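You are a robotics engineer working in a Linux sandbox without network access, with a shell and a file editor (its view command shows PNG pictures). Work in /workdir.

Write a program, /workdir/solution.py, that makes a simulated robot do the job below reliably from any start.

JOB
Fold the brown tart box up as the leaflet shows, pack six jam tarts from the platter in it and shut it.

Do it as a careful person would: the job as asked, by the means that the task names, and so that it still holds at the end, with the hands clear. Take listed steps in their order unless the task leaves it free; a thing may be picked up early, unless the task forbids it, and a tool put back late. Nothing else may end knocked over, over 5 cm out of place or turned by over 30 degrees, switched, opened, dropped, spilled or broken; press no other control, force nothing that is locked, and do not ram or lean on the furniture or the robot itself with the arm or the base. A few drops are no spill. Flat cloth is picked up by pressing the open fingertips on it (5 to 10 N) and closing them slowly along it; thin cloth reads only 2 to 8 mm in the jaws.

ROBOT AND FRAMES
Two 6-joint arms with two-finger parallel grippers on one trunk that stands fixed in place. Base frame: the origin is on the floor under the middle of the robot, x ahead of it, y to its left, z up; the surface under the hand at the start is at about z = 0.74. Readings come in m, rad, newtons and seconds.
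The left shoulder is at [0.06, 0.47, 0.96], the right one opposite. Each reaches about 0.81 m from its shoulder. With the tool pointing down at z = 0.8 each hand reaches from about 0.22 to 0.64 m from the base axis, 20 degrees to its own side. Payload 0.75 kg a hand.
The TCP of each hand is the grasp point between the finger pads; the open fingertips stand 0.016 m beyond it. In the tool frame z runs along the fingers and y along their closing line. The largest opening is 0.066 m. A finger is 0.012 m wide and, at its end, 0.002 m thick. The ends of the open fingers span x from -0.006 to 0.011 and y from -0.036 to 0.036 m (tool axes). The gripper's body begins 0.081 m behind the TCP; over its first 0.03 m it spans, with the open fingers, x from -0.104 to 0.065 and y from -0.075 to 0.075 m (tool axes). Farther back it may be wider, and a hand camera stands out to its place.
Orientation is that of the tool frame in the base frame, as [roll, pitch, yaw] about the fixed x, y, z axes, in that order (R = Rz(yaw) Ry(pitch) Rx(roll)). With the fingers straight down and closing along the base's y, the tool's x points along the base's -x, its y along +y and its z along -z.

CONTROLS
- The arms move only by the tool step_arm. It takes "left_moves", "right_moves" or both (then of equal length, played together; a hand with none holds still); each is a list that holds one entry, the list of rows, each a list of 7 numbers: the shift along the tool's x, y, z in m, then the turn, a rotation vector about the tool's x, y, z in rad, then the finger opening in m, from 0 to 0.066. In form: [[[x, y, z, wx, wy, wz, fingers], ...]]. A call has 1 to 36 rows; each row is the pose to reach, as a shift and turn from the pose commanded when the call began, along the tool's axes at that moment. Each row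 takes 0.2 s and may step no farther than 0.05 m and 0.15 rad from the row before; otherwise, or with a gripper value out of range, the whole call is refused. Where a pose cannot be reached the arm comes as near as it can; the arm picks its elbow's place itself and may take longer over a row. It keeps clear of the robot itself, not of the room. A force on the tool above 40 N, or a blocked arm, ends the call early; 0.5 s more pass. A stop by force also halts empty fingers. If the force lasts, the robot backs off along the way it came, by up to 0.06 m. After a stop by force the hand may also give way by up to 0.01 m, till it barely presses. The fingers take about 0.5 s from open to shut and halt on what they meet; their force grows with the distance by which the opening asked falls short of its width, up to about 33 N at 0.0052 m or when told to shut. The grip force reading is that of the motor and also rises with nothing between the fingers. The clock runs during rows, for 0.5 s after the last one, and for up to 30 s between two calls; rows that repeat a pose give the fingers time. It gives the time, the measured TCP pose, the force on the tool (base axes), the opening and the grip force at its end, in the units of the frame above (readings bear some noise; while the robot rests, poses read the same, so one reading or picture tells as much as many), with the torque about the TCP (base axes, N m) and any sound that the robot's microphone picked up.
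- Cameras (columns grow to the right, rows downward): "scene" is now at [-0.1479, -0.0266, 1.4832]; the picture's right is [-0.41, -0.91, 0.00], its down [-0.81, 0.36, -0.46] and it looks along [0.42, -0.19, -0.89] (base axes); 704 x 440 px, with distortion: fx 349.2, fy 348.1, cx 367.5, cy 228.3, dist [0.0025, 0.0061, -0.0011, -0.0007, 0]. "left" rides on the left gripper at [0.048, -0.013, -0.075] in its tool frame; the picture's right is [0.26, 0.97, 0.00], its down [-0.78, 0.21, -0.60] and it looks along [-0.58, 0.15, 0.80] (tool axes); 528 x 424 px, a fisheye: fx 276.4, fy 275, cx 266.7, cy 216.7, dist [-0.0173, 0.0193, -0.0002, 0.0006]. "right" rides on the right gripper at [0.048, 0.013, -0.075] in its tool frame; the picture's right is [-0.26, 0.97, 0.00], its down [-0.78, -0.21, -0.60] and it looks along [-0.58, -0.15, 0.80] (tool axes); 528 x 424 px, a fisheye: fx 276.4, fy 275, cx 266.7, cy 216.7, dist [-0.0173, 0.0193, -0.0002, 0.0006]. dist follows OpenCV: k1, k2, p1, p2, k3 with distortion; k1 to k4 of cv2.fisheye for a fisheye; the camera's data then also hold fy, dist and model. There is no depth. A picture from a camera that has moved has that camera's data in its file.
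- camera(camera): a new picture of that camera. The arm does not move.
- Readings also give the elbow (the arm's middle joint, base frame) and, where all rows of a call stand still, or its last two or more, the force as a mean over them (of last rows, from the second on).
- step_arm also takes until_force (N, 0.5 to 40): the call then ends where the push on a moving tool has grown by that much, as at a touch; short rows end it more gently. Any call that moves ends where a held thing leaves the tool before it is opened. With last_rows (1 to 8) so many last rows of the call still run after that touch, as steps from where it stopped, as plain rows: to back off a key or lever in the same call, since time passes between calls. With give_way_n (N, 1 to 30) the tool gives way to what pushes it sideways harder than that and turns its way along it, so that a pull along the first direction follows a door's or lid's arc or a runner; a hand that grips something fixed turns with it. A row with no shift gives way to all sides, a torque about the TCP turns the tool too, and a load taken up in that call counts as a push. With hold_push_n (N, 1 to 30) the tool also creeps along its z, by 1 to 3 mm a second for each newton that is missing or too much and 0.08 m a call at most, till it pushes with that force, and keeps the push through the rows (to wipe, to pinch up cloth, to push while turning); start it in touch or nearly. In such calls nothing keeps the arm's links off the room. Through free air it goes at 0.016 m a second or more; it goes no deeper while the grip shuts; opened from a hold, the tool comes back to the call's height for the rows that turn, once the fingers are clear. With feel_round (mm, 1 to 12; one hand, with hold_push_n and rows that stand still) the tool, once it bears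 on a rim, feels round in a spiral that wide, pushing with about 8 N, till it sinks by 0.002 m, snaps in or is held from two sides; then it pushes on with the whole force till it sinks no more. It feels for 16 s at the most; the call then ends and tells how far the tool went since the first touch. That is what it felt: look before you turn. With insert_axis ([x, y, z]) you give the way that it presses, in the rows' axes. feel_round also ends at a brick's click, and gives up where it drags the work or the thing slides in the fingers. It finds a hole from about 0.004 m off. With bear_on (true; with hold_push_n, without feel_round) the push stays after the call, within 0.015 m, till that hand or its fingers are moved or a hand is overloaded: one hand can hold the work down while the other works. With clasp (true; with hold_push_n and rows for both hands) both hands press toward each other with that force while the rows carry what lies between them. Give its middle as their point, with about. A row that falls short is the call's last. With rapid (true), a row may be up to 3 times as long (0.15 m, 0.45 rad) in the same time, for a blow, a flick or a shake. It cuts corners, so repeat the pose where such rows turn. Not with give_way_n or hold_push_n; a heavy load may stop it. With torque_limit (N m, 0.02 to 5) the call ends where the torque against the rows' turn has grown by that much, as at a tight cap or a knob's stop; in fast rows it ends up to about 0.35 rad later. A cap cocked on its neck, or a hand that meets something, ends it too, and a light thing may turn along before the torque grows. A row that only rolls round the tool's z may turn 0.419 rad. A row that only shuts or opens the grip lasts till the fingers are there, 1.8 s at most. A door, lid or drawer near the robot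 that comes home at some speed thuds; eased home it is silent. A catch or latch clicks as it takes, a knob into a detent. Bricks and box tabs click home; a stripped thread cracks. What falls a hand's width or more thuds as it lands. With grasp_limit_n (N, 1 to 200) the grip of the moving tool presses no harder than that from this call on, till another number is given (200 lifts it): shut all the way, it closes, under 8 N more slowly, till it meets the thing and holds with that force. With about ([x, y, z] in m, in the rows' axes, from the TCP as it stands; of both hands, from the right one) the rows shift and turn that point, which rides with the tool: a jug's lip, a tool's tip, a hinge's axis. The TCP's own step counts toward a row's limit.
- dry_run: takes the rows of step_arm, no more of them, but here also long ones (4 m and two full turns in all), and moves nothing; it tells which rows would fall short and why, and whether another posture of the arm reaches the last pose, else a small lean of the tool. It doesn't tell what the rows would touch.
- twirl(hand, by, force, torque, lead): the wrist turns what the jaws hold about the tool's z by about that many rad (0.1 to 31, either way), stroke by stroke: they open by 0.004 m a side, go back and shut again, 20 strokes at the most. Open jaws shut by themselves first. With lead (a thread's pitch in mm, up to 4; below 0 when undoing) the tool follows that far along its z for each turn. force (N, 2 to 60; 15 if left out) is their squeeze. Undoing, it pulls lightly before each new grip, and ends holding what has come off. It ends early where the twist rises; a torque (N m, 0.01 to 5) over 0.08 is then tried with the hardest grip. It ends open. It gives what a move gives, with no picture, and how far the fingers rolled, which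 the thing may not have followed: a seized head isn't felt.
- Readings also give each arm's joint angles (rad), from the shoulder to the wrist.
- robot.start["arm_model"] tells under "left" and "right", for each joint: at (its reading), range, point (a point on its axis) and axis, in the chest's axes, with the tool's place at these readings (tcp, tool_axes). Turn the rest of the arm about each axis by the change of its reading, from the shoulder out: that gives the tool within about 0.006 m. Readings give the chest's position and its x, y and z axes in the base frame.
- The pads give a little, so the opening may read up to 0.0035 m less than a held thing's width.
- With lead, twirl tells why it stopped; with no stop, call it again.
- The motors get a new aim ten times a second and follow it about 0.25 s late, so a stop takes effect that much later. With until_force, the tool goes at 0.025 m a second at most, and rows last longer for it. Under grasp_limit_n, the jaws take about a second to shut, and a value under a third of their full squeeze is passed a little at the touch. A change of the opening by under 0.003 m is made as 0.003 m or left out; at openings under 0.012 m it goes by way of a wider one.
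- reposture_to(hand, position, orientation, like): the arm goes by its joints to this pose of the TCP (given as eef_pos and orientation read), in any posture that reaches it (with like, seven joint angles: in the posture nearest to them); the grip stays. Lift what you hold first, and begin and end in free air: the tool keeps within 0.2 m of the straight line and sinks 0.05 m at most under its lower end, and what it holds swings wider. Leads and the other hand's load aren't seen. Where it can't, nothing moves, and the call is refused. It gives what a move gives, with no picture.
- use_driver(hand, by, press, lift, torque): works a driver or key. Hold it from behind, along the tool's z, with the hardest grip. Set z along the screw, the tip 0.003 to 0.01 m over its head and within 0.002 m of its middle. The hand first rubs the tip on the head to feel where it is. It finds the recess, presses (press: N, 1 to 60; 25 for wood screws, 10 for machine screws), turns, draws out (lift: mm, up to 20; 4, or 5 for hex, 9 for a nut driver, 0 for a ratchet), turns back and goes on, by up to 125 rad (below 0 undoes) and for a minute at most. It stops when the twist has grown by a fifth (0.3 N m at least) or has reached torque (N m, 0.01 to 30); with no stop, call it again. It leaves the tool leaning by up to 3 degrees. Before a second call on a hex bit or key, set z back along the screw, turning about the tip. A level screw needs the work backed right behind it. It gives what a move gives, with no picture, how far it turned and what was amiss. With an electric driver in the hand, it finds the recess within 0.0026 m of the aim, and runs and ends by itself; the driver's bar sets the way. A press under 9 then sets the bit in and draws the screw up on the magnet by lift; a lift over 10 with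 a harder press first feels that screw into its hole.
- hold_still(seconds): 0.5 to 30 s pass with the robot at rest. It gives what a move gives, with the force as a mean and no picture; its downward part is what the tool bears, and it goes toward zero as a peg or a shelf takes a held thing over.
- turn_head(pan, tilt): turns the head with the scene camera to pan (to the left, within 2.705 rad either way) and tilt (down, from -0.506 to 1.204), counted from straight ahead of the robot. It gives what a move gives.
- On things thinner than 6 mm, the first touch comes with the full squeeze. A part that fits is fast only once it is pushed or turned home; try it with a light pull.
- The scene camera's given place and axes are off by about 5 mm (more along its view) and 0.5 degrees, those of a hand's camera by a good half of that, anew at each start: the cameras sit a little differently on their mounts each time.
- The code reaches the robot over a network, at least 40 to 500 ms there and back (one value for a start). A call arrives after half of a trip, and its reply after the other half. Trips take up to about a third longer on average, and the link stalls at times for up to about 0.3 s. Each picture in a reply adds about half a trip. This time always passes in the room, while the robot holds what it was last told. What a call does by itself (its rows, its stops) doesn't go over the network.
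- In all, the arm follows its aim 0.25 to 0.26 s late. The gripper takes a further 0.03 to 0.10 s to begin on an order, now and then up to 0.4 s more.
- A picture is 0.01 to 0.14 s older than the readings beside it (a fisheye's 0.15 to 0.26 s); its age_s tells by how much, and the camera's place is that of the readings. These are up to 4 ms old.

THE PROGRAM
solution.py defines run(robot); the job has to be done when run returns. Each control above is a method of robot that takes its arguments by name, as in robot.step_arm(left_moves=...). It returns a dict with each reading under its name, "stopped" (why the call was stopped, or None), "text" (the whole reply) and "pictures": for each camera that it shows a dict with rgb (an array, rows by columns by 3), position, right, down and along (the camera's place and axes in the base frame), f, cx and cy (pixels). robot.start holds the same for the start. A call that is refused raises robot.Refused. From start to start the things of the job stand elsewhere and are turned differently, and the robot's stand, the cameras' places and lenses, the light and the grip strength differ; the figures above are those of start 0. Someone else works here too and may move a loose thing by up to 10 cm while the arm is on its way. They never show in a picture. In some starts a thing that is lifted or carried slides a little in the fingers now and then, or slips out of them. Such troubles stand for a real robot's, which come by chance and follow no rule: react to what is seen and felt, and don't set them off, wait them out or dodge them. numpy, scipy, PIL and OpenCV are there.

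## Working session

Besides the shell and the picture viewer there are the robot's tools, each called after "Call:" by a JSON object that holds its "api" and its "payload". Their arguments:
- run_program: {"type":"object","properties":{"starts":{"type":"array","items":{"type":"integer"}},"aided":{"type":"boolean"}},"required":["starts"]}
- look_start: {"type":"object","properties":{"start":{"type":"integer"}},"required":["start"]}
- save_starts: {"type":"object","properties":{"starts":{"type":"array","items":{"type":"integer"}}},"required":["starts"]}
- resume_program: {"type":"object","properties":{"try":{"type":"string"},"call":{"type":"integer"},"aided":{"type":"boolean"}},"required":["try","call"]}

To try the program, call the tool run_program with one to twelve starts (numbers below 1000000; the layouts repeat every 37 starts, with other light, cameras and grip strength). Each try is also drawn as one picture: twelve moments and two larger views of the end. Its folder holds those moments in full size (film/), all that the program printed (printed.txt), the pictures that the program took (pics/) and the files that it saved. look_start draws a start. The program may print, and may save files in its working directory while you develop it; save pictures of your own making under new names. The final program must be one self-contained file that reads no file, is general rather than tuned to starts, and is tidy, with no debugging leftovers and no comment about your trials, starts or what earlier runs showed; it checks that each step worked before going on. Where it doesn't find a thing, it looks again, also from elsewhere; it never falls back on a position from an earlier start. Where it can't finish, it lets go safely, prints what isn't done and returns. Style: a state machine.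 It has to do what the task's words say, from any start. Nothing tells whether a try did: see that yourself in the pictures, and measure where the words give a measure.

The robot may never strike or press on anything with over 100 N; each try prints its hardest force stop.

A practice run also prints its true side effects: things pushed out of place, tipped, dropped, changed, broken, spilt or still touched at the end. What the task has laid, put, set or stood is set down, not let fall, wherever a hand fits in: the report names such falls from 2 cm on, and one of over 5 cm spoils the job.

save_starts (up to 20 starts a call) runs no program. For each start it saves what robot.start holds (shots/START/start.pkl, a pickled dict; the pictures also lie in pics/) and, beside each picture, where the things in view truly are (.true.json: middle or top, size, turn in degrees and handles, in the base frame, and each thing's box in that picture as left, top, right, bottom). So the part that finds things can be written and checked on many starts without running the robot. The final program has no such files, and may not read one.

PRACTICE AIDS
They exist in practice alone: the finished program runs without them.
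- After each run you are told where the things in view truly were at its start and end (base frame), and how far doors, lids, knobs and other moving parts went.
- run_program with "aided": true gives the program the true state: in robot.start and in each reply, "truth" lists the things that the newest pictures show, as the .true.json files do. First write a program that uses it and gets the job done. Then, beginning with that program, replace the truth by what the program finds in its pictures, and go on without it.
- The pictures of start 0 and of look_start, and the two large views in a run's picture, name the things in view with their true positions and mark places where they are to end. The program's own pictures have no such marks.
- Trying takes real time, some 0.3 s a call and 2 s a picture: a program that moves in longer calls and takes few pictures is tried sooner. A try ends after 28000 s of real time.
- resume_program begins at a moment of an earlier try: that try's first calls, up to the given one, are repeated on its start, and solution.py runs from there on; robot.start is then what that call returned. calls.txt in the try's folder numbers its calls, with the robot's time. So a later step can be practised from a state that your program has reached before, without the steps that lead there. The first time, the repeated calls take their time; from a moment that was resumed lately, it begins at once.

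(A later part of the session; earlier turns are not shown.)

```bash
cd /workdir; cat src/h_holds.py src/i_scene.py src/j_placing.py
```

```text
# ---------------------------------------------------------------- holds
# A hold is a place of the hand in the box's frame: in mm and degrees, with z counted from the table.

PIN = 32            # the push that pins the card to the table; friction in the joints takes about 12 N of it
FIRM = 200          # the hardest grip
REACH = 0.597       # from the shoulder to the wrist
BASE = table_frame((0, 0, 0))


def sind(angle):
    return np.sin(angle * DEG)


def cosd(angle):
    return np.cos(angle * DEG)


def heading(angle):
    return np.array([cosd(angle), sind(angle)])


def steps(start, end, size):
    """Even steps from one value to another, without the first."""
    return np.linspace(start, end, max(1, int(np.ceil(abs(end - start) / size - 1e-9))) + 1)[1:]


def blend(start, end, count):
    """Even steps from one row of values to another, both included."""
    return np.linspace(np.array(start, float), np.array(end, float), count + 1)


class Hold:
    def __init__(self, point, along, closing, width, finger=0, grip=None, push=0):
        """`point` is the end of the pad ahead (1) or behind (-1) along `closing`, or the middle (0).

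        `grip` is the opening asked for, if not `width`; `push` is a force, or just its downward part."""
        self.axes = tool_axes(np.asarray(along, float), np.asarray(closing, float))
        self.middle = np.asarray(point, float) - finger * width / 2 * self.axes[:, 1]
        self.width = width
        self.grip = width if grip is None else grip
        self.push = push

    def pose(self, frame, turned):
        axes = frame[1] @ self.axes * [turned, turned, 1]
        return frame[0] + frame[1] @ self.middle * MM - axes @ TIP_CENTRE, axes

    def but(self, **changes):
        hold = copy.copy(self)
        vars(hold).update(changes)
        return hold

    def moved(self, shift):
        return self.but(middle=self.middle + shift)

    def drawn_back(self, distance):
        return self.moved(-distance * self.axes[:, 2]).but(push=0)

    def opened(self, width):
        return self.but(width=width, grip=width, push=0)

    def swung(self, pivot, axis, angle):
        turn = rot(axis * angle * DEG)
        return self.but(axes=turn @ self.axes, middle=pivot + turn @ (self.middle - pivot))


class Seam:
    """The upright plane across a crease that lies on the table: u runs outward from the crease."""

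    def __init__(self, x, y, out, length=0.0):
        self.origin, self.out, self.length = np.array([x, y, 0.0]), np.asarray(out, float), length

    def point(self, u, z):
        return self.origin + u * self.out + z * EZ

    def toward(self, angle):
        return cosd(angle) * self.out + sind(angle) * EZ

    def hold(self, u, z, lean, width, **options):
        """The inner fingertip at (u, z), with the hand leaning inward."""
        return Hold(self.point(u, z), self.toward(lean - 90), self.toward(lean), width, -1, **options)

    def on_flap(self, angle, radius, crease=None, **options):
        """The fingers shut on the faces of the flap, with their ends at a radius from the crease."""
        crease = self.point(0, 1.5) if crease is None else crease
        return Hold(crease + radius * self.toward(angle), -self.toward(angle), self.toward(angle - 90), 3,
                    grip=0, **options)


def on_panel(name, angles, point, along, **options):
    """The fingers shut on the faces of a panel; the point and their direction are given as it lies flat."""
    r, t = panel_poses((np.zeros(3), np.eye(3)), angles)[name]
    return Hold(r @ point + t / MM, r @ along, r @ EZ, 3, grip=0, **options)


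def side_hold(s, angle, y, lean, radius, **options):
    """The fingers shut on a side wall from above, the wrist leaning toward the front."""
    return on_panel(SIDES[s] + " side", {SIDES[s] + " side": angle}, (s * (SIDE_X + radius), y, 0),
                    (-s * cosd(lean), -sind(lean), 0), **options)


def leaning(out, side):
    """Axes for fingers that close along y, with the wrist leaning out over the front and toward the near side."""
    turn = rot(-out * DEG * EX)
    return -(cosd(side) * turn @ EZ - sind(side) * EX), turn @ EY


class Reach:
    """The holds that outline a piece of work for one hand, and the ways round that the hand may take."""

    def __init__(self, hand, holds, ways=(1, -1)):
        self.hand, self.holds, self.ways = hand, holds, ways

    def posture(self, frame, blocks, other=None, near=None, spare=0.0, gap=0.004):
        """The way round and the posture in which the hand gets through best: (score, turned, joints) or None."""
        hand, best = self.hand, None
        for turned in self.ways:
            corners = [hold.pose(frame, turned) for hold in self.holds]
            if max(np.linalg.norm(p - WRIST_TO_TCP * r[:, 2] - shoulder(hand)) for p, r in corners) > REACH - spare:
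                continue
            poses, widths = corners[:1], [self.holds[0].width * MM]
            for a, b, hold in zip(corners, corners[1:], self.holds[1:]):
                poses += line(a, b, 0.06, 0.18)
                widths += [hold.width * MM] * (len(poses) - len(widths))
            path = follow(hand, inverse(hand, *poses[0]), poses)
            if path is None or np.array(path)[:, 4].min() < 0.18 + 4 * spare:
                continue
            slack, room = min(map(joint_margin, path)), clearance(hand, path, widths, blocks, other).min()
            if slack > 0.04 + 4 * spare and room > gap + spare:
                score = min(slack, 0.3) + 10 * min(room, 0.035) - 0.1 * abs(np.array(path)[:, 3]).max()
                score -= 0 if near is None else 0.04 * abs(path[0] - near).max()
                if best is None or score > best[0]:
                    best = (score, turned, path[0])
        return best


class Choice:
    """Ways to do one piece of work, the best first; each is a row of arguments for `reach_for`."""

    def __init__(self, reach_for, ways):
        self.ways, self.reaches = ways, [reach_for(*way) for way in ways]

    def posture(self, *arguments, **options):
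        return next(filter(None, (reach.posture(*arguments, **options) for reach in self.reaches)), None)

    def pick(self, scene):
        """The way to take where the box stands now, and its reach."""
        options = list(zip(self.ways, self.reaches))
        return next((option for spare in (0.004, 0) for option in options
                     if option[1].posture(scene.frame, scene.obstacles, spare=spare)), options[0])


class Work:
    """One hand at one piece of work."""

    def __init__(self, scene, reach, frame=None, blocks=None):
        self.scene, self.rig, self.hand = scene, scene.rig, reach.hand
        self.arm = self.rig.arms[self.hand]
        self.frame = scene.frame if frame is None else frame
        blocks = scene.obstacles if blocks is None else blocks
        other = scene.other_arm(self.hand)
        best = (reach.posture(self.frame, blocks, other, self.arm.aimed_joints)
                or reach.posture(self.frame, blocks, other, self.arm.aimed_joints, gap=-0.004))
        if best is None:
            raise Trouble(f"the {self.hand} hand can't work there")
        _, self.turned, self.posture = best
        self.last = reach.holds[0]

    @property
    def width(self):
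        return self.arm.width / MM

    def fingertip(self, finger=0):
        """Where the end of a pad truly is."""
        position, axes = self.arm.pose
        tip = position + axes @ (TIP_CENTRE + finger * self.turned * self.arm.width / 2 * EY)
        return (tip - self.frame[0]) @ self.frame[1] / MM

    def approach(self, hold, look=True):
        """Travels to a hold in free air, and looks at the box from there."""
        goal = inverse(self.hand, *hold.pose(self.frame, self.turned), self.posture)
        self.scene.travel(self.hand, goal, hold.grip * MM)
        self.last = hold
        if look:
            self.look()

    def look(self, spread=2 * MM):
        self.scene.look(self.hand, spread)
        frame = self.scene.frame
        if np.linalg.norm(frame[0] - self.frame[0]) + 0.2 * np.linalg.norm(frame[1][0] - self.frame[1][0]) > 0.04:
            raise Trouble("the box isn't where it was")
        self.frame = frame

    def reaches(self, hold):
        return follow(self.hand, self.arm.aimed_joints, [hold.pose(self.frame, self.turned)]) is not None

    def path(self, holds, step):
        poses, extras, last = [], [], self.arm.aimed_pose
        for hold in holds:
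            poses += line(last, hold.pose(self.frame, self.turned), step, 0.12)
            push = hold.push if np.isscalar(hold.push) else self.frame[1] @ hold.push
            extras += [(hold.grip * MM, push)] * (len(poses) - len(extras))
            last = poses[-1]
        joints = follow(self.hand, self.arm.aimed_joints, poses)
        if joints is None:
            raise Trouble(f"the {self.hand} hand can't reach its work")
        return [(q, *extra) for q, extra in zip(joints, extras)]

    def do(self, holds, squeeze=FIRM, rest=1, step=0.025):
        """Goes through the holds.  Returns False if it stopped because a held thing left the fingers."""
        stopped = self.rig.play({self.hand: self.path(holds, step)}, rest, grasp_limit_n=squeeze)
        self.last = holds[-1]
        if stopped and "left the tool" not in stopped:
            raise Trouble(f"the {self.hand} hand was stopped ({stopped})")
        return not stopped

    def carry(self, holds, squeeze=FIRM, rest=1, step=0.025):
        """Goes through holds in which the fingers have to keep what they hold."""
        if not self.do(holds, squeeze, rest, step):
            raise Trouble(f"the {self.hand} hand lost its hold")

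    def arrive(self, hold):
        """Goes to a hold that touches nothing, exactly."""
        self.do([hold])
        self.rig.settle(self.hand)

    def take_card(self, hold):
        """Shuts the fingers on a panel that stands between them."""
        self.do([hold.but(push=0)] * 4)
        if not 0.8 < self.width < 6:
            raise Trouble(f"the {self.hand} hand missed the card")

    def let_go(self, width=24, distance=70):
        hold = self.last.opened(width)
        ease = [self.last.but(push=self.last.push / 2), self.last.but(push=0)] if np.any(self.last.push) else []
        self.do(ease + [hold] * 3 + [hold.drawn_back(distance)], rest=2)

    def lift_off(self, distance=80):
        """Takes the push off fingertips that press on something, and draws them back."""
        self.do([self.last.but(push=self.last.push / 2), self.last.moved(4 * EZ).but(push=0),
                 self.last.moved(4 * EZ).drawn_back(distance)], rest=2)
# ---------------------------------------------------------------- what stands on the table

PARK = {hand: inverse(hand, np.array([0.30, 0.47 * SIDE[hand], 1.07]), DOWN) for hand in HANDS}
GAZES = ((0.42, -0.14), (0.42, -0.4), (0.42, 0.12))         # spots on the bench that the head turns to
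REFOLD = {"top": 3, "lid": 4}       # how much less than the other folds these may change unforeseen


class Scene:
    """The box, the things around it, and the ways between them."""

    def __init__(self, robot):
        self.rig = Rig(robot)
        self.estimate = self.rig.estimate
        self.platter = self.leaflet = None
        self.tarts = []
        self.pushed = set()     # the things that have been pushed aside
        self.bench_from = (0.245, -0.72)        # the box is safe on the bench this near and this far to the right
        self.clamp = None       # the left hand's work while it holds the front wall together
        self.stage = None       # the stage of the work that the box has been placed for
        self.cramped = False    # whether no one place suits all of that stage
        self.steady = None      # the left hand's work while it holds the box down, and the count of stops before it

    @property
    def frame(self):
        return table_frame(self.estimate.place)

    @property
    def angles(self):
        return self.estimate.angles

    @property
    def things(self):
        """What stands on the bench beside the box."""
        return ([thing for thing in (self.platter, self.leaflet) if thing]
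                + [Tart(spot) for spot in self.tarts if not self.holds(spot)])

    @property
    def obstacles(self):
        return [SHOULDER_PLATE] + self.things + [Tart(spot) for spot in self.tarts if self.holds(spot)]

    def holds(self, spot):
        """Whether a spot lies within the box."""
        return abs(self.in_box_frame(spot)[:2]).max() < 90

    def in_box_frame(self, point):
        origin, axes = self.frame
        return (point - origin) @ axes / MM

    def expect(self, folds):
        """Takes note of the angle that each of some folds is about to have, and by how much it may differ."""
        for fold, (angle, spread) in folds.items():
            self.estimate.expect(fold, angle, spread)

    def other_arm(self, hand):
        arm = self.rig.arms[OTHER[hand]]
        return arm_points(arm.hand, arm.true_joints, arm.width)

    def travel(self, hand, goal, grip=None):
        arm = self.rig.arms[hand]
        blocks = self.obstacles + [TABLE] + box_blocks(self.estimate.poses())
        route = find_route(hand, arm.aimed_joints, goal, max(arm.width, grip or 0), blocks, self.other_arm(hand))
        stopped = self.rig.play({hand: [(q, grip, 0) for q in route]}, rest=2, grasp_limit_n=FIRM)
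        if stopped:
            raise Trouble(f"the {hand} hand was stopped on its way ({stopped})")

    def park(self, *hands):
        if "left" in hands:
            self.let_box_go()
        for hand in hands:
            if abs(self.rig.arms[hand].aimed_joints - PARK[hand]).max() > 0.2:
                self.travel(hand, PARK[hand], OPEN)

    def let_box_go(self):
        if self.steady:
            (work, _), self.steady = self.steady, None
            work.lift_off(90)

    def withdraw(self):
        """Lets go of everything and draws both hands back, whatever they were doing."""
        self.steady = None
        for hand in HANDS[::-1]:
            arm = self.rig.arms[hand]
            position, axes = arm.pose
            if position[2] > TABLE_Z + 0.14 and arm.squeeze < 2:
                continue
            arm.aim = arm.joints.copy()
            grip = min(OPEN, arm.width + 0.018)
            path = [(arm.aimed_joints, grip, 0)] * 3
            for shift in (0.02 * EZ - 0.07 * axes[:, 2], -0.07 * axes[:, 2], 0.06 * EZ, 0.02 * EZ):
                way = follow(hand, arm.aimed_joints, line((position, axes), (position + shift, axes), 0.015))
                if way:
                    path += [(q, grip, 0) for q in way]
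                    break
            for _ in range(2):
                if not self.rig.play({hand: path}, rest=2, grasp_limit_n=FIRM):
                    break
        for hand, arm in self.rig.arms.items():
            if arm.pose[0][2] > TABLE_Z + 0.06:
                self.rig.reposture(hand, arm.aimed_joints)

    def see_things(self, picture):
        """Places the platter, its tarts and the leaflet, as far as a picture shows them plainly."""
        score, centre, yaw = find_platter(picture)
        if score > 0.55:
            self.platter = Block((*centre, TABLE_Z), rot_z(yaw), (*PLATTER_HALF, PLATTER_HEIGHT))
            spots = find_tarts(picture, centre - 0.17, centre + 0.17, TABLE_Z + PLATTER_HEIGHT)
            self.tarts = [spot for spot in spots if self.platter.distance(spot) < 0.005][:6]
        score, foot, yaw = find_leaflet(picture)
        if score > 0.25:
            axes, (width, height) = leaflet_axes(yaw), LEAFLET_SIZE
            self.leaflet = Block((*foot, TABLE_Z) + axes @ (0.045, 0, height / 2), axes,
                                 (0.05, width / 2 + 0.005, height / 2 + 0.005))

    def look(self, hand=None, spread=2 * MM):
        """Brings the box's place and folds up to date; it may have been pushed by about `spread`."""
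        self.estimate.loosen_box(spread)
        pictures = [self.rig.picture(camera) for camera in ("scene", hand) if camera]
        fit = self.match(pictures)
        for gaze in GAZES:
            if fit:
                break
            self.withdraw()
            self.park(*HANDS)
            self.rig.turn_head(gaze)
            fit = self.match([self.rig.picture("scene")])
            self.rig.turn_head(GAZES[0])
            if fit and hand:
                raise Trouble("the box was out of sight")
        if not fit:
            raise Trouble("the box can't be found")
        self.estimate.last_seen = self.angles
        return fit

    def match(self, pictures):
        """Fits the box as it is expected, or else as moved or as folded otherwise; None if nothing fits."""
        estimate = self.estimate
        near = Fit(estimate, pictures)
        if len(pictures) > 1 and near.agreement()[1] < 0.5:
            near.undo()
            near = Fit(estimate, pictures[:1])
        if near.agreement()[0] > 0.75:
            return near
        best, found, share = near, (estimate.x, estimate.cov), np.nan_to_num(near.agreement()[0])
        for refold, shift in ((False, True), (True, False), (True, True)):
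            misfits = [fold for fold in FOLDS if refold and best.agreement(carried_by(fold))[0] < 0.55]
            if share > 0.75 or refold and not misfits:
                break
            near.undo()
            if shift:
                estimate.put_box(search_box(estimate, pictures[0]), 5 * MM)
            for fold in misfits:
                estimate.expect(fold, estimate.angles[fold], max(estimate.doubt(fold), REFOLD.get(fold, 12)))
            fit = Fit(estimate, pictures)
            if fit.agreement()[0] > max(0.55, share + 0.1):
                best, found, share = fit, (estimate.x, estimate.cov), fit.agreement()[0]
        if share > 0.5:
            estimate.x, estimate.cov = found
            return best
        near.undo()
        return None
# ---------------------------------------------------------------- putting the box where the hands reach it

def apart(a, b):
    """How far two places of the box are from each other, a turn counted at the distance of its corners."""
    return np.linalg.norm((np.asarray(a) - b) * [1, 1, 0.2], axis=-1)


def gap_to(thing, frame, angles):
    return thing.distance(box_points(panel_poses(frame, angles))).min() if thing else np.inf


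def suits(scene, reaches, spare=0.0):
    """Whether some work can be done where the box stands."""
    return all(reach.posture(scene.frame, scene.obstacles, spare=spare) for reach in reaches)


def standing_sides(scene):
    return [s for s in SIDES if scene.angles[SIDES[s] + " side"] > 55]


class Stage:
    """Pieces of work that share a place of the box, and the place where the arms do them best, if there is one."""

    def __init__(self, reaches, place=None, leeway=1.0, lid_rises=False):
        self.reaches, self.leeway = reaches, leeway
        self.nearest = (SHOULDER_PLATE.centre + SHOULDER_PLATE.half)[0] * lid_rises
        self.place = place and np.array([place[0], place[1], place[2] * DEG])

    def choose(self, scene, reaches, thorough=False):
        """The nearest place to the best one that the box can be brought to and that suits some work."""
        start, things, obstacles, reaches = scene.estimate.place, scene.things, scene.obstacles, list(reaches)
        best = start.copy() if self.place is None else self.place.copy()
        flat = box_points(panel_poses(BASE, scene.angles)) - BASE[0]

        def room(place, nearest=0.0):
            outline = table_frame(place)[0] + flat @ rot_z(place[2]).T
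            on_bench = (outline.min(0)[:2] > scene.bench_from).all() and outline[:, 0].min() > nearest
            return min(thing.distance(outline).min() for thing in things) if on_bench else -1

        on_the_way = min(room(start), 0.008) - 0.002
        for spare, grid in ((0.012, 0.015), (0.004, 0.015), (0.002, 0.006))[:2 + thorough]:
            turns = np.arange(-0.72, 0.72, 6 * grid) if standing_sides(scene) else [start[2] - best[2]]
            shifts = np.arange(-0.15, 0.151, grid), np.arange(-0.15, 0.151, 0.015)
            places = best + list(itertools.product(*shifts, turns))
            places = places[np.argsort(apart(places, best))]
            for place in places[apart(places, best) < apart(places[0], best) + 0.15]:
                if room(place, self.nearest) < 0.003 + 1.25 * spare:
                    continue
                failed = next((r for r in reaches if not r.posture(table_frame(place), obstacles, spare=spare)), None)
                if failed:
                    reaches.sort(key=lambda reach: reach is not failed)
                elif all(room(start + (place - start) * t) > on_the_way for t in (0.2, 0.4, 0.6, 0.8)):
                    return place
        return None

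    def take_up(self, scene, whole):
        """Brings the box to the best place for the whole stage, pushing things a little aside if it has to."""
        target = self.choose(scene, whole)
        best = scene.frame if self.place is None else table_frame(self.place)
        for name in PUSHES:
            if target is None and name not in scene.pushed and gap_to(getattr(scene, name), best, scene.angles) < 0.06:
                push_aside(scene, name)
                target = self.choose(scene, whole)
        scene.stage, scene.cramped = self, target is None
        if target is not None and (apart(scene.estimate.place, target) > self.leeway or not suits(scene, whole, 0.004)):
            move_box(scene, target)

    def make_room(self, scene, *needed):
        """Sees to it that the box stands where the next piece of work can be done, and if it can be the rest."""
        whole, needed = self.reaches + list(needed), needed or self.reaches
        if scene.stage is not self:
            self.take_up(scene, whole)
        for attempt in range(3):
            gap = min(gap_to(thing, scene.frame, scene.angles) for thing in scene.things)
            if suits(scene, needed) and (attempt or gap > 0.009):
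                return
            target = None if scene.cramped else self.choose(scene, whole)
            scene.cramped = target is None
            target = self.choose(scene, needed, thorough=True) if scene.cramped else target
            if target is None or apart(target, scene.estimate.place) < 0.005 and suits(scene, needed):
                break
            move_box(scene, target)
        if not suits(scene, needed):
            raise Trouble("there is no room to work on the box")


def move_box(scene, target):
    """Slides the box to a place with the right hand: by a side wall if it can, else under the fingertips."""
    def slide(hold, turn):
        shift = scene.in_box_frame(table_frame(target)[0])
        count = int(max(np.linalg.norm(shift) / 15, abs(turn) / 3.5)) + 2
        return [hold.swung(np.zeros(3), EZ, turn * t).moved(shift * t) for t in np.linspace(0, 1, count)]

    def reach(hold, turn):
        first, *_, last = slide(hold, turn)
        return Reach("right", [first.drawn_back(60), first, last, last.drawn_back(60)])

    scene.park("left")
    turn = wrap(target[2] - scene.estimate.place[2]) / DEG
    walls = [(side_hold(s, min(scene.angles[SIDES[s] + " side"] + bent, 92), y, lean, 20).opened(26 + bent), turn)
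             for bent in (0, 10, 20) for s in standing_sides(scene)
             for y, lean in ((-10, 0), (-30, -18), (10, 18), (-35, -35), (45, 0))]
    floor = [(Hold((0, y, 3.5), -EZ, closing, 60), 0) for y in (0, -50) for closing in (EX, EY)]
    option = next((option for options in (walls, floor) for spare in (0.01, 0.002) for option in options
                   if reach(*option).posture(scene.frame, scene.obstacles, spare=spare)), None)
    if option is None:
        raise Trouble("the box can't be reached to move it")
    (hold, turn), work = option, Work(scene, reach(*option))
    work.approach(hold.drawn_back(60))
    cargo = [scene.in_box_frame(spot) * MM for spot in scene.tarts if scene.holds(spot)]
    scene.tarts = [spot for spot in scene.tarts if not scene.holds(spot)]
    if option in walls:
        way = slide(hold.but(width=3, grip=0), turn)
        work.arrive(hold)
        work.take_card(way[0])
        scene.estimate.put_box(target, 6 * MM)
        work.carry(way)
        work.let_go(hold.width, 60)
    else:
        way = slide(hold, turn)
        push = 7 * unit(way[-1].middle - way[0].middle) - 24 * EZ
        work.arrive(hold.drawn_back(5))
        scene.estimate.put_box((*target[:2], scene.estimate.place[2]), 10 * MM)
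        work.do([hold.but(push=12 * -EZ)] + [hold.but(push=push) for hold in way[:1] + way + way[-1:]], rest=0)
        work.lift_off(100)
    scene.look("right")
    scene.tarts += [scene.frame[0] + scene.frame[1] @ spot for spot in cargo]


def platter_pushes(platter):
    """The way to push the platter, and holds for shut fingers on its edge, in line with its middle."""
    edge = platter.centre - BASE[0] - min(platter.half[:2] / (abs(platter.axes[1, :2]) + 1e-6)) * EY
    away = unit((platter.centre - shoulder("right")) * (1, 1, 0))
    return EY, [Hold(edge / MM + (0, -4, 5), sind(lean) * away - cosd(lean) * EZ, EY, 0) for lean in (10, 20, 30)]


def leaflet_pushes(leaflet):
    """The way to push the leaflet, and holds for shut fingers low on its face."""
    face, back = leaflet.centre - BASE[0] + leaflet.axes @ (-0.049, 0, -0.07), unit(leaflet.axes[:, 0] * (1, 1, 0))
    return back, [Hold(face / MM, sind(lean) * back - cosd(lean) * EZ, cross(EZ, back), 0) for lean in (48, 40, 32)]


PUSHES = {"leaflet": leaflet_pushes, "platter": platter_pushes}
ASIDE = 40      # how far a thing is pushed to make room, which leaves it about in its place


def push_aside(scene, name):
    """Pushes the platter or the leaflet half of the way, sees how far it has gone, and pushes it the rest."""
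    def stroke(depth):
        return [touch.moved(shift * way + rise * EZ) for shift, rise in ((-22, 70), (-22, 0), (depth, 0),
                                                                          (depth - 12, 0), (depth - 22, 70))]

    scene.park(*HANDS)
    scene.see_things(scene.rig.picture("scene"))
    start, (way, touches) = getattr(scene, name).centre, PUSHES[name](getattr(scene, name))
    blocks = [block for block in box_blocks(scene.estimate.poses()) if block.centre[2] > TABLE_Z + 4 * MM]
    blocks += [SHOULDER_PLATE] + [scene.leaflet] * bool(name == "platter" and scene.leaflet)
    scene.pushed.add(name)
    for touch in touches:
        reach = Reach("right", stroke(ASIDE + 10))
        if reach.posture(BASE, blocks, spare=0.003):
            break
    else:
        return
    depth = gone = 0
    for total in (ASIDE / 2, ASIDE):
        depth += total - gone
        above, before, *push, lifted = stroke(depth)
        work = Work(scene, reach, BASE, blocks)
        work.approach(above, look=False)
        work.arrive(before)
        getattr(scene, name).centre = start + total * MM * way
        work.do(push, step=0.006)
        work.do([lifted])
        scene.park("right")
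        scene.see_things(scene.rig.picture("scene"))
        gone = np.clip(np.linalg.norm(getattr(scene, name).centre - start) / MM, total - 14, ASIDE)
    scene.look(spread=10 * MM)


# ---------------------------------------------------------------- learning the arms' errors

# Views of the box: the hand camera's place, what it looks at, and its turn.
VIEWS = {"right": (((-100, 80, 200), (0, 60, 0), 35), ((80, 0, 170), (0, 40, 0), -35),
                   ((-50, -250, 200), (0, -200, 0), 75), ((0, -190, 130), (0, -90, 0), 0)),
         "left": (((0, 280, 240), (0, 80, 0), 0), ((-60, 220, 200), (0, 100, 0), 40),
                  ((-70, 270, 170), (0, 100, 0), -30), ((-110, 210, 130), (-20, 110, 0), 90))}


def view_hold(hand, eye, target, turn):
    """The hold from which a hand's camera has a target just beyond the fingertips."""
    sight = tool_axes(np.array([-0.2, 0.15 * SIDE[hand], 0.9]), EY)
    axes = tool_axes(np.subtract(target, eye), rot_z(turn * DEG) @ EY) @ sight.T
    return Hold(eye + axes @ (-44, 13 * SIDE[hand], 91), axes[:, 2], axes[:, 1], 66)


def calibrate(scene, hand, views):
    """Looks at the box from several postures, which tells how the arm and its camera are off."""
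    used = 0
    for view in views:
        reach = Reach(hand, [view_hold(hand, *view)], ways=(1,))
        if not reach.posture(scene.frame, scene.obstacles, gap=0.025):
            continue
        Work(scene, reach).approach(reach.holds[0], look=False)
        pictures = [scene.rig.picture("scene"), scene.rig.picture(hand)]
        scene.estimate.fit_fingers(pictures[1], scene.rig.arms[hand].width)
        fit = Fit(scene.estimate, pictures)
        if fit.agreement()[1] > 0.7:
            used += 1
        else:
            fit.undo()
            scene.look()
    return used
```

```bash
cd /workdir; cat src/e_estimate.py src/b_box.py
```

```text
# ---------------------------------------------------------------- the estimate

SCENE = slice(0, 6)
OFFSETS = {"left": slice(6, 12), "right": slice(20, 26)}
FLEX = {"left": slice(12, 14), "right": slice(26, 28)}
MOUNT = {"left": slice(14, 20), "right": slice(28, 34)}
BOX = slice(34, 37)                         # x, y and yaw
ANGLE = {name: BOX.stop + i for i, name in enumerate(FOLDS)}
STATES = BOX.stop + len(FOLDS)
JITTER = np.array([0.5 * MM] * 3 + [0.15 * DEG] * 3)        # what the model misses of a hand camera's pose
# The outline of a finger's end as the hand's camera sees it: tool x and z, in the plane of its pad.
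FINGER_BESIDE_CAMERA = np.array([(19.2, -11.5), (9.3, 16.2), (-1.0, 16.3), (-2.4, 2.8)]) * MM
FINGER_ACROSS = np.array([(14.6, -1.3), (9.3, 16.2), (-1.0, 16.3), (-3.7, 4.1)]) * MM


class Estimate:
    """A Kalman filter over the cameras' and joints' errors, the box's pose and its folds."""

    def __init__(self):
        self.x = np.zeros(STATES)
        spread = np.full(STATES, 0.3 * DEG)
        spread[SCENE] = [6 * MM] * 3 + [0.6 * DEG] * 3
        for hand in HANDS:
            spread[OFFSETS[hand]] = np.array([1.5, 1, 1, 4, 2, 2]) * DEG
            spread[FLEX[hand]] = 0.05 * DEG
            self.x[FLEX[hand]] = np.array([0.01, -0.12]) * DEG
            spread[MOUNT[hand]] = [2.5 * MM] * 3 + [0.3 * DEG] * 3
        self.cov = np.diag(spread ** 2)
        self.last_seen = self.angles

    def joint_error(self, hand, q):
        error = self.x[OFFSETS[hand]].copy()
        error[1:3] += self.x[FLEX[hand]] * gravity_torque(hand, q)[1:3]
        return error

    def true_joints(self, hand, reading):
        return reading + self.joint_error(hand, reading)

    def reading_for(self, hand, q):
        return q - self.joint_error(hand, q - self.x[OFFSETS[hand]])

    def place_camera(self, picture, jitter=np.zeros(6)):
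        """Sets the picture's true pose; returns how its shift and turn follow the states."""
        follow = np.zeros((6, STATES))
        eye, axes = picture.mount
        if picture.camera == "scene":
            eye, axes = eye + self.x[SCENE][:3], rot(self.x[SCENE][3:]) @ axes
            follow[:, SCENE] = np.eye(6)
        else:
            hand = picture.camera
            tcp, tool, points, joint_axes = chain(hand, self.true_joints(hand, picture.joints))
            mount = self.x[MOUNT[hand]]
            eye, axes = tcp + tool @ (eye + mount[:3]), tool @ rot(mount[3:]) @ axes
            jacobian = np.r_[cross(joint_axes, eye - points).T, joint_axes.T]
            follow[:, OFFSETS[hand]] = jacobian
            follow[:, FLEX[hand]] = (jacobian * gravity_torque(hand, picture.joints))[:, 1:3]
            follow[:, MOUNT[hand]] = np.kron(np.eye(2), tool)
        picture.eye, picture.axes = eye + jitter[:3], rot(jitter[3:]) @ axes
        return follow

    def fit_fingers(self, picture, width):
        """Learns how a hand's camera sits from where it sees the fingertips; returns how many it saw."""
        hand, mount = picture.camera, MOUNT[picture.camera]
        found = 0
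        for side, outline in ((-SIDE[hand], FINGER_BESIDE_CAMERA), (SIDE[hand], FINGER_ACROSS)):
            corners = np.insert(outline, 1, side * width / 2, axis=1)

            def seen(error):
                picture.eye, picture.axes = picture.mount[0] + error[:3], rot(error[3:]) @ picture.mount[1]
                return picture.project(corners)

            pixels = seen(self.x[mount])
            along = np.linspace(0.1, 0.9, 9)[:, None]
            points = np.concatenate([a + (b - a) * along for a, b in zip(pixels, pixels[1:])])
            normals = np.repeat(unit(np.diff(pixels, axis=0))[:, ::-1] * [1, -1], len(along), axis=0)
            normals *= np.sign(((points - (pixels[0] + pixels[3]) / 2) * normals).sum(1))[:, None]
            shift, score = np.zeros(2), 0
            for reach, step, layer, most in ((28, 1, picture.light, 0.7), (1.5, 0.15, np.exp(picture.light), 255)):
                grid = shift + np.array(list(itertools.product(np.arange(-reach, reach + step / 2, step), repeat=2)))
                spots = points + grid[:, None]
                scores = np.clip(read_map(layer, spots + step ** 0.2 * 1.4 * normals)
                                 - read_map(layer, spots - step ** 0.2 * 1.4 * normals), 0, most).mean(1)
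                shift, score = grid[scores.argmax()], score or scores.max()
            if score < 0.55:
                continue
            jacobian = np.zeros((2, STATES))
            jacobian[:, mount] = np.column_stack([(seen(self.x[mount] + 1e-5 * e) - pixels)[1:3].mean(0) / 1e-5
                                                  for e in np.eye(6)])
            gain = self.cov @ jacobian.T @ np.linalg.inv(jacobian @ self.cov @ jacobian.T + 0.7 ** 2 * np.eye(2))
            self.x += gain @ shift
            self.cov -= gain @ jacobian @ self.cov
            found += 1
        self.place_camera(picture)
        return found

    @property
    def place(self):
        """The box's x, y and yaw."""
        return self.x[BOX].copy()

    @property
    def angles(self):
        """The folds in degrees."""
        return {name: self.x[ANGLE[name]] / DEG for name in FOLDS}

    def doubt(self, fold):
        return np.sqrt(self.cov[ANGLE[fold], ANGLE[fold]]) / DEG

    def poses(self):
        return panel_poses(table_frame(self.place), self.angles)

    def forget(self, index, value, spread):
        self.x[index] = value
        self.cov[index, :] = self.cov[:, index] = 0
        self.cov[index, index] = spread ** 2

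    def expect(self, fold, angle, spread):
        self.forget(ANGLE[fold], angle * DEG, spread * DEG)

    def doubt_folds(self):
        """After a step has gone wrong, its folds may be anywhere between what was seen and what was expected."""
        for fold, angle in self.angles.items():
            seen = self.last_seen[fold]
            self.expect(fold, (angle + seen) / 2, abs(angle - seen) / 3 + max(self.doubt(fold), 2))

    def put_box(self, place, spread):
        for k, value, s in zip(range(BOX.start, BOX.stop), place, (spread, spread, 4 * spread)):
            self.forget(k, value, s)

    def loosen_box(self, spread):
        self.cov[BOX, BOX] += np.diag([spread, spread, 4 * spread]) ** 2


# ---------------------------------------------------------------- fitting the box to pictures

class Sight:
    """The box's edges as one picture should show them."""

    def __init__(self, estimate, picture, panels=NAMES, jitter=np.zeros(6)):
        self.picture, self.follow = picture, estimate.place_camera(picture, jitter)
        self.poses, self.origin = estimate.poses(), table_frame(estimate.place)[0]
        bend = np.r_[np.pi, estimate.x[BOX.stop:]][EDGE_FOLD]
        index = np.flatnonzero(np.isin(EDGE_PANEL, [NAMES.index(name) for name in panels]) & (bend > 25 * DEG))
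        turn, shift = (np.array([self.poses[name][k] for name in NAMES])[EDGE_PANEL[index]] for k in (0, 1))
        middle = np.einsum("nij,nj->ni", turn, EDGE_POINT[index]) + shift
        outward = np.einsum("nij,nj->ni", turn, EDGE_NORMAL[index])
        side = np.sign(((picture.eye - middle) * turn[:, :, 2]).sum(1))[:, None]
        face, bend = turn[:, :, 2] * side, bend[index, None]
        valley = (EDGE_FOLD[index, None] > 0) & (side > 0)
        points = middle + HALF_CARD * (face - valley * np.tan(np.minimum(bend, 2.1) / 2) * outward)
        corner = np.where(valley, points, middle + HALF_CARD * (np.cos(bend) * face + np.sin(bend) * outward))
        distance = np.linalg.norm(points - picture.eye, axis=1)
        pixels = picture.project(points)
        along = picture.project(points + cross(outward, face) * MM) - pixels
        normal = unit(along)[:, ::-1] * [1, -1]
        scale = ((picture.project(points + outward * MM) - pixels) * normal).sum(1)
        normal *= np.sign(scale)[:, None]
        rim = np.clip(((picture.project(corner) - pixels) * normal).sum(1), 0, 14)
        seen = (abs(scale) > 0.1 * picture.focal[0] * MM / distance) & (read_map(picture.inside, pixels) > 0.99)
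        seen &= first_hit(self.poses, picture.eye, unit(points - picture.eye)) > distance - 2 * MM
        self.index, self.points, self.pixels, self.along, self.normal, self.rim, self.distance = (
            part[seen] for part in (index, points, pixels, along, normal, rim, distance))
        beyond = picture.rays(self.pixels + self.normal * (self.rim + 2.5)[:, None])
        self.outline = np.isinf(first_hit(self.poses, picture.eye, beyond))
        self.crease = EDGE_FOLD[self.index] > 0
        # Points that lie close together in the picture, or on one long edge, tell little more than one would.
        numbers = EDGE_NUMBER[self.index]
        self.weight = (np.minimum(1, np.linalg.norm(self.along, axis=1) * 1.5)
                       / np.sqrt(np.maximum(1, np.bincount(numbers)[numbers] / 8))
                       * np.where(self.crease & ~self.outline, 0.5, 1))

    def jacobian(self):
        """How far each point moves along its normal, in pixels, per state and per jitter of the camera."""
        slope = np.stack([((self.picture.project(self.points + 1e-5 * e) - self.pixels) * self.normal).sum(1) / 1e-5
                          for e in np.eye(3)], 1)
        by_camera = -np.c_[slope, cross(self.points - self.picture.eye, slope)]
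        jacobian = by_camera @ self.follow
        jacobian[:, BOX] = np.c_[slope[:, :2], cross(self.points - self.origin, slope)[:, 2]]
        for fold in FOLDS:
            (r, t), panel = self.poses[fold], PANELS[fold]
            rows = np.isin(EDGE_PANEL[self.index], [NAMES.index(name) for name in carried_by(fold)])
            jacobian[rows, ANGLE[fold]] = cross(self.points[rows] - t - r @ panel.pivot, slope[rows]) @ r @ panel.axis
        return jacobian, by_camera

    def evidence(self, offsets):
        """How much the picture speaks for (up to 1) or against each edge point at offsets along its normal."""
        picture, rim = self.picture, self.rim[:, None]

        def at(layer, outward):
            spots = self.pixels[:, None] + self.normal[:, None] * (offsets + outward)[..., None]
            return sum(read_map(layer, spots + self.along[:, None] * k) for k in (-2.2, 0, 2.2)) / 3

        inner, outer = at(picture.card, -2.0), at(picture.card, rim + 1.5)
        colour = np.minimum(at(picture.card, rim - 1.5), inner + 0.2) - outer
        light = (abs(at(picture.light, -1.2) - at(picture.light, np.minimum(1.2, rim / 2)))
                 + abs(at(picture.light, np.maximum(rim - 1.2, rim / 2)) - at(picture.light, rim + 1.2))) / 0.35
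        light = light / np.hypot(1, light / 1.2) * ramp(inner, 0.25, 0.6)
        strength = np.where(self.outline[:, None], 1.2 * colour + 0.25 * light,
                            np.maximum(0.8 * light * ramp(outer, 0.1, 0.5), 0.5 * colour))
        clear = np.minimum(at(picture.clear, -2.0), at(picture.clear, rim + 2)) > 0.9
        return (np.clip(strength, 0, 1.3) - 0.25 - 0.4 * at(picture.table, -3.0)) * clear


def spread_of(jacobian, cov):
    return np.sqrt(np.maximum(((jacobian @ cov) * jacobian).sum(1), 0))


class Fit:
    """Finds the box and its folds in pictures, near what is expected, and updates the estimate."""

    def __init__(self, estimate, pictures):
        self.estimate, self.pictures = estimate, pictures
        self.prior = estimate.x.copy(), estimate.cov.copy()
        self.doubt = estimate.cov.copy()        # how far off the estimate may still be
        self.search_pose()
        for fold in FOLDS:
            if self.doubt[ANGLE[fold], ANGLE[fold]] > (2.4 * DEG) ** 2:
                self.search_fold(fold)
        self.search_pose()
        self.refine()

    def undo(self):
        self.estimate.x, self.estimate.cov = (part.copy() for part in self.prior)

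    def search_pose(self, reach=70):
        """Tries a grid over the three ways in which the box as a whole may be farthest off."""
        sights = [Sight(self.estimate, picture) for picture in self.pictures]
        jacobian = np.vstack([sight.jacobian()[0] for sight in sights])
        weight = np.concatenate([sight.weight for sight in sights])
        if len(weight) < 12:
            return
        evidence = np.vstack([sight.evidence(np.arange(-reach, reach + 1.0)[None]) for sight in sights])
        values, vectors = np.linalg.eigh(self.doubt[:BOX.stop, :BOX.stop])
        root = np.pad(vectors * np.sqrt(np.maximum(values, 0)), ((0, len(FOLDS)), (0, 0)))
        ways = root @ np.linalg.svd(jacobian @ root * weight[:, None], full_matrices=False)[2][:3].T
        ticks = np.linspace(-3.6, 3.6, 19)
        self.doubt -= (1 - 0.25 ** 2) * ways @ ways.T
        blur = np.hypot(0.7, spread_of(jacobian, self.doubt))
        likely = np.zeros(evidence.shape, np.float32)
        for width in 2.0 ** np.arange(-0.5, 5, 0.5):
            rows = blur > width / 1.2
            if rows.any():
                smooth = cv2.GaussianBlur(np.exp(2.5 * evidence[rows]), (2 * int(3 * width) + 1, 1), width)
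                likely[rows] = np.log(smooth) * weight[rows, None]
        grid = np.array(list(itertools.product(ticks, repeat=3)))
        columns = np.clip(np.rint(jacobian @ ways @ grid.T) + reach, 0, 2 * reach).astype(int)
        score = np.take_along_axis(likely, columns, 1).sum(0) - 0.8 * (grid ** 2).sum(1)
        self.estimate.x += ways @ grid[score.argmax()]

    def search_fold(self, fold):
        """Tries one fold at angles around the expected one."""
        estimate, k = self.estimate, ANGLE[fold]
        expected, spread = estimate.x[k], np.sqrt(self.doubt[k, k])
        step = max(2 * DEG, spread / 4)
        self.doubt[k, :] = self.doubt[:, k] = 0
        self.doubt[k, k] = (0.4 * step) ** 2
        scores = {}
        for angle in np.arange(max(expected - 3.4 * spread, min(expected, 0) - 4 * DEG), expected + 3.5 * spread, step):
            estimate.x[k], scores[angle] = angle, -0.3 * ((angle - expected) / spread) ** 2
            for picture in self.pictures:
                sight = Sight(estimate, picture, carried_by(fold))
                blur = np.hypot(0.6, spread_of(sight.jacobian()[0], self.doubt))[:, None]
                ticks = np.linspace(-2, 2, 11)
                likely = np.exp(2.5 * sight.evidence(blur * ticks)) @ unit(np.exp(-ticks ** 2 / 4)) ** 2
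                scores[angle] += np.log(likely) @ sight.weight / 2.5
        estimate.x[k] = max(scores, key=scores.get)
        self.doubt[k, k] = (0.7 * step) ** 2

    def refine(self, rounds=6):
        """Gauss-Newton steps toward the nearest edges, in narrowing windows."""
        estimate, count = self.estimate, len(self.pictures)
        jitter = np.concatenate([JITTER * (0.3 if p.camera == "scene" else 1) for p in self.pictures])
        prior_x = np.r_[self.prior[0], 0 * jitter]
        prior_information = np.linalg.inv(block_diag(self.prior[1], np.diag(jitter ** 2)))
        x = np.r_[estimate.x, 0 * jitter]
        for k in range(rounds):
            self.sights, parts = [], []
            for i, picture in enumerate(self.pictures):
                sight = Sight(estimate, picture, jitter=x[STATES + 6 * i:][:6])
                jacobian, by_camera = sight.jacobian()
                window = np.clip(2.5 * spread_of(jacobian, self.doubt) * 0.6 ** k, 2.0 + 2.0 * 0.6 ** k, 30)
                ticks = np.linspace(-1, 1, int(np.clip(5 * window.max(initial=0), 21, 121)))
                evidence = sight.evidence(ticks * window[:, None])
                best = (evidence - 0.2 * ticks ** 2).argmax(1)
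                sight.strength = evidence[np.arange(len(best)), best] * (abs(ticks[best]) < 1)
                noise = np.hypot(0.5, 0.4 * MM * picture.focal[0] / sight.distance)
                parts.append((np.c_[jacobian, np.kron(np.eye(count)[i], by_camera)], ticks[best] * window, window,
                              ramp(sight.strength, 0.05, 0.4) * sight.weight ** 2 / 2 / noise ** 2))
                self.sights.append(sight)
            jacobian, miss, window, weight = (np.concatenate(part) for part in zip(*parts))
            step = np.zeros(len(x))
            for _ in range(4):
                robust = weight / (1 + ((miss - jacobian @ step) / (0.4 * window)) ** 2) ** 2
                information = prior_information + jacobian.T @ (jacobian * robust[:, None])
                step = np.linalg.solve(information, jacobian.T @ (robust * miss) + prior_information @ (prior_x - x))
            x += step
            estimate.x = x[:STATES].copy()
        cov = np.linalg.inv(information)[:STATES, :STATES]
        estimate.cov = (cov + cov.T) / 2

    def agreement(self, panels=NAMES):
        """For each picture, the share of the panels' outline that it bears out; NaN if it shows too little."""
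        shares = []
        for sight in self.sights:
            rows = sight.outline & (sight.strength != 0) & np.isin(np.take(NAMES, EDGE_PANEL[sight.index]), panels)
            shares.append((sight.strength[rows] > 0.15).mean() if rows.sum() > 10 else np.nan)
        return np.array(shares)


def search_box(estimate, picture, reach=0.15, turn=0.7):
    """Looks for the box, folded as it is, farther from where it was; returns the best place."""
    sight, place = Sight(estimate, picture), estimate.place
    edge = np.flatnonzero(sight.outline)[::2]
    evidence = ((picture.card - picture.table) * picture.clear).astype(np.float32)
    rays = [picture.rays(sight.pixels[edge] + sight.normal[edge] * offset) for offset in (-4, 5)]
    inner, outer = (picture.eye + ray * sight.distance[edge, None] - sight.origin for ray in rays)
    best = (-np.inf, place)
    for scale in (1, 0.15):
        ticks, centre = np.linspace(-reach, reach, 31 if scale == 1 else 13) * scale, best[1]
        origins = np.array([(centre[0] + dx, centre[1] + dy, TABLE_Z) for dx in ticks for dy in ticks])
        for yaw in centre[2] + np.linspace(-turn, turn, 21 if scale == 1 else 9) * scale:
            scores = [read_map(evidence, picture.project(origins[:, None] + points @ rot_z(yaw - place[2]).T)).sum(1)
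                      for points in (inner, outer)]
            k = (scores[0] - scores[1]).argmax()
            best = max(best, ((scores[0] - scores[1])[k], np.r_[origins[k, :2], yaw]), key=lambda option: option[0])
    return best[1]
# ---------------------------------------------------------------- the box
# Box frame: origin in the middle of the floor panel, halfway through the card;
# y points to the front wall, z up.  "Far" is the +x side, "near" the -x side.

HALF_CARD = 1.5 * MM
SIDE_X, EAR_Y, FRONT_Y, TOP_Y, INNER_Y = 96.5, 98.2, 101.7, 144.7, 151.5
BACK_Y, LID_Y, FLAP_Y, WING_X = -101.6, -145.0, -338.5, 91.8
SIDES = {1: "far", -1: "near"}


class Hull:
    """The convex hull of an outline."""

    def __init__(self, outline):
        corners = cv2.convexHull(outline.astype(np.float32))[:, 0].astype(float)
        self.inward = unit(np.roll(corners, -1, 0) - corners)[:, ::-1] * [-1, 1]
        self.offset = (corners * self.inward).sum(1)

    def depth(self, points):
        """How far 2-D points lie within it."""
        return (points @ self.inward.T - self.offset).min(-1)


class Panel:
    """A stiff piece of the blank.  The outline is in mm, as it lies flat."""

    def __init__(self, parent, pivot, axis, outline, creases):
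        self.parent = parent
        self.pivot = np.array([*pivot, 0.0]) * MM
        self.axis = np.array([*axis, 0.0])
        self.outline = np.array(outline, float) * MM
        self.creases = creases          # sides of the outline that are not cut edges
        self.hull = Hull(self.outline)


def make_panels():
    def both(half):
        return half + [(-x, y) for x, y in reversed(half)]

    panels = {
        "floor": Panel(None, (0, 0), (1, 0), both([(SIDE_X, FRONT_Y), (SIDE_X, BACK_Y)]), (0, 1, 2, 3)),
        "front": Panel("floor", (0, FRONT_Y), (1, 0), both([(98.5, TOP_Y), (98.5, FRONT_Y)]), (1, 3)),
        "top": Panel("front", (0, TOP_Y), (1, 0), both([(94, INNER_Y), (94, TOP_Y)]), (1, 3)),
        "inner": Panel("top", (0, INNER_Y), (1, 0), both(
            [(37, 192.8), (39, 195.8), (67, 195.8), (69, 192.8), (91.3, 192.8), (94, INNER_Y)]), (5,)),
        "back": Panel("floor", (0, BACK_Y), (-1, 0), both([(SIDE_X, BACK_Y), (SIDE_X, LID_Y)]), (1, 3)),
        "lid": Panel("back", (0, LID_Y), (-1, 0), both([(WING_X, LID_Y), (WING_X, FLAP_Y)]), (0, 1, 2, 3)),
        "flap": Panel("lid", (0, FLAP_Y), (-1, 0), both([(87.6, FLAP_Y), (75.6, -373.8)]), (3,)),
    }
    for s, name in SIDES.items():
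        def half(parent, pivot, axis, outline, creases):
            return Panel(parent, (s * pivot[0], pivot[1]), axis, [(s * x, y) for x, y in outline], creases)

        side = name + " side"
        panels[side] = half("floor", (SIDE_X, 0), (0, -s), [
            (SIDE_X, EAR_Y), (140, EAR_Y), (140, -EAR_Y), (SIDE_X, -EAR_Y)], (0, 2, 3))
        panels[name + " front ear"] = half(side, (119, EAR_Y), (1, 0), [
            (100, EAR_Y), (100, 154.3), (128, 154.3), (138.1, 134.3), (138.1, EAR_Y)], (4,))
        panels[name + " back ear"] = half(side, (119, -EAR_Y), (-1, 0), [
            (100, -EAR_Y), (100, -149.6), (128, -149.6), (138.1, -129.4), (138.1, -EAR_Y)], (4,))
        panels[name + " wing"] = half("lid", (WING_X, -240), (0, -s), [
            (WING_X, -151), (102.4, -154.5), (111.9, -162.9), (127.3, -189), (127.3, -318.7),
            (WING_X, -333)], (5,))
    return panels


PANELS = make_panels()
NAMES = list(PANELS)
FOLDS = NAMES[1:]
SLOTS = [np.array([(s * 35, 92.8), (s * 71.5, 92.8), (s * 71.5, 97.2), (s * 35, 97.2)]) * MM for s in (1, -1)]


def table_frame(place):
    """The origin and axes of a thing that lies on the table at (x, y, yaw)."""
    return np.array([place[0], place[1], TABLE_Z]), rot_z(place[2])


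def panel_poses(frame, angles):
    """For each panel the (R, t) that takes its flat coordinates to the base frame; angles are in degrees."""
    poses = {"floor": (frame[1], frame[0] + HALF_CARD * EZ)}
    for name in FOLDS:
        panel = PANELS[name]
        r, t = poses[panel.parent]
        turn = rot(panel.axis * angles.get(name, 0.0) * DEG)
        poses[name] = (r @ turn, t + r @ (panel.pivot - turn @ panel.pivot))
    return poses


def carried_by(fold):
    """The panels that turn with a fold."""
    names = [fold]
    for name in FOLDS:
        names += [name] * (PANELS[name].parent in names)
    return names


def sample_edges():
    """Points along all edges: panel, edge number, fold (0 on a cut edge), flat position and outward normal."""
    rings = [(name, p.outline, p.creases, 1) for name, p in PANELS.items()]
    rings += [("floor", slot, (), -1) for slot in SLOTS]
    rows, edge = [], 0
    for name, outline, creases, sense in rings:
        following = np.roll(outline, -1, 0)
        sense *= np.sign((outline[:, 0] * following[:, 1] - outline[:, 1] * following[:, 0]).sum())
        folds = [fold for fold in FOLDS if name in (fold, PANELS[fold].parent)]
        for i, (a, b) in enumerate(zip(outline, following)):
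            length, middle = np.linalg.norm(b - a), np.r_[(a + b) / 2, 0]
            if length < 4.2 * MM:
                continue
            fold = min(folds, key=lambda f: abs(cross(PANELS[f].axis, middle - PANELS[f].pivot)[2]))
            normal = sense * unit(b - a)[::-1] * [1, -1]
            count = max(1, int(length / ((9 if i in creases else 5) * MM)))
            rows += [(NAMES.index(name), edge, NAMES.index(fold) * (i in creases),
                      *(a + (b - a) * (k + 0.5) / count), 0, *normal, 0) for k in range(count)]
            edge += 1
    rows = np.array(rows)
    return (*rows[:, :3].T.astype(int), rows[:, 3:6], rows[:, 6:9])


EDGE_PANEL, EDGE_NUMBER, EDGE_FOLD, EDGE_POINT, EDGE_NORMAL = sample_edges()


def first_hit(poses, eye, directions):
    """For rays from the eye, the distance to the nearest panel's face."""
    best = np.full(len(directions), np.inf)
    for name, (r, t) in poses.items():
        start, d = (eye - t) @ r, directions @ r
        reach = (np.sign(start[2]) * HALF_CARD - start[2]) / (d[:, 2] + 1e-12)
        hit = (reach > 0) & (reach < best) & (PANELS[name].hull.depth(start[:2] + d[:, :2] * reach[:, None]) > 0)
        best[hit] = reach[hit]
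    return best
```

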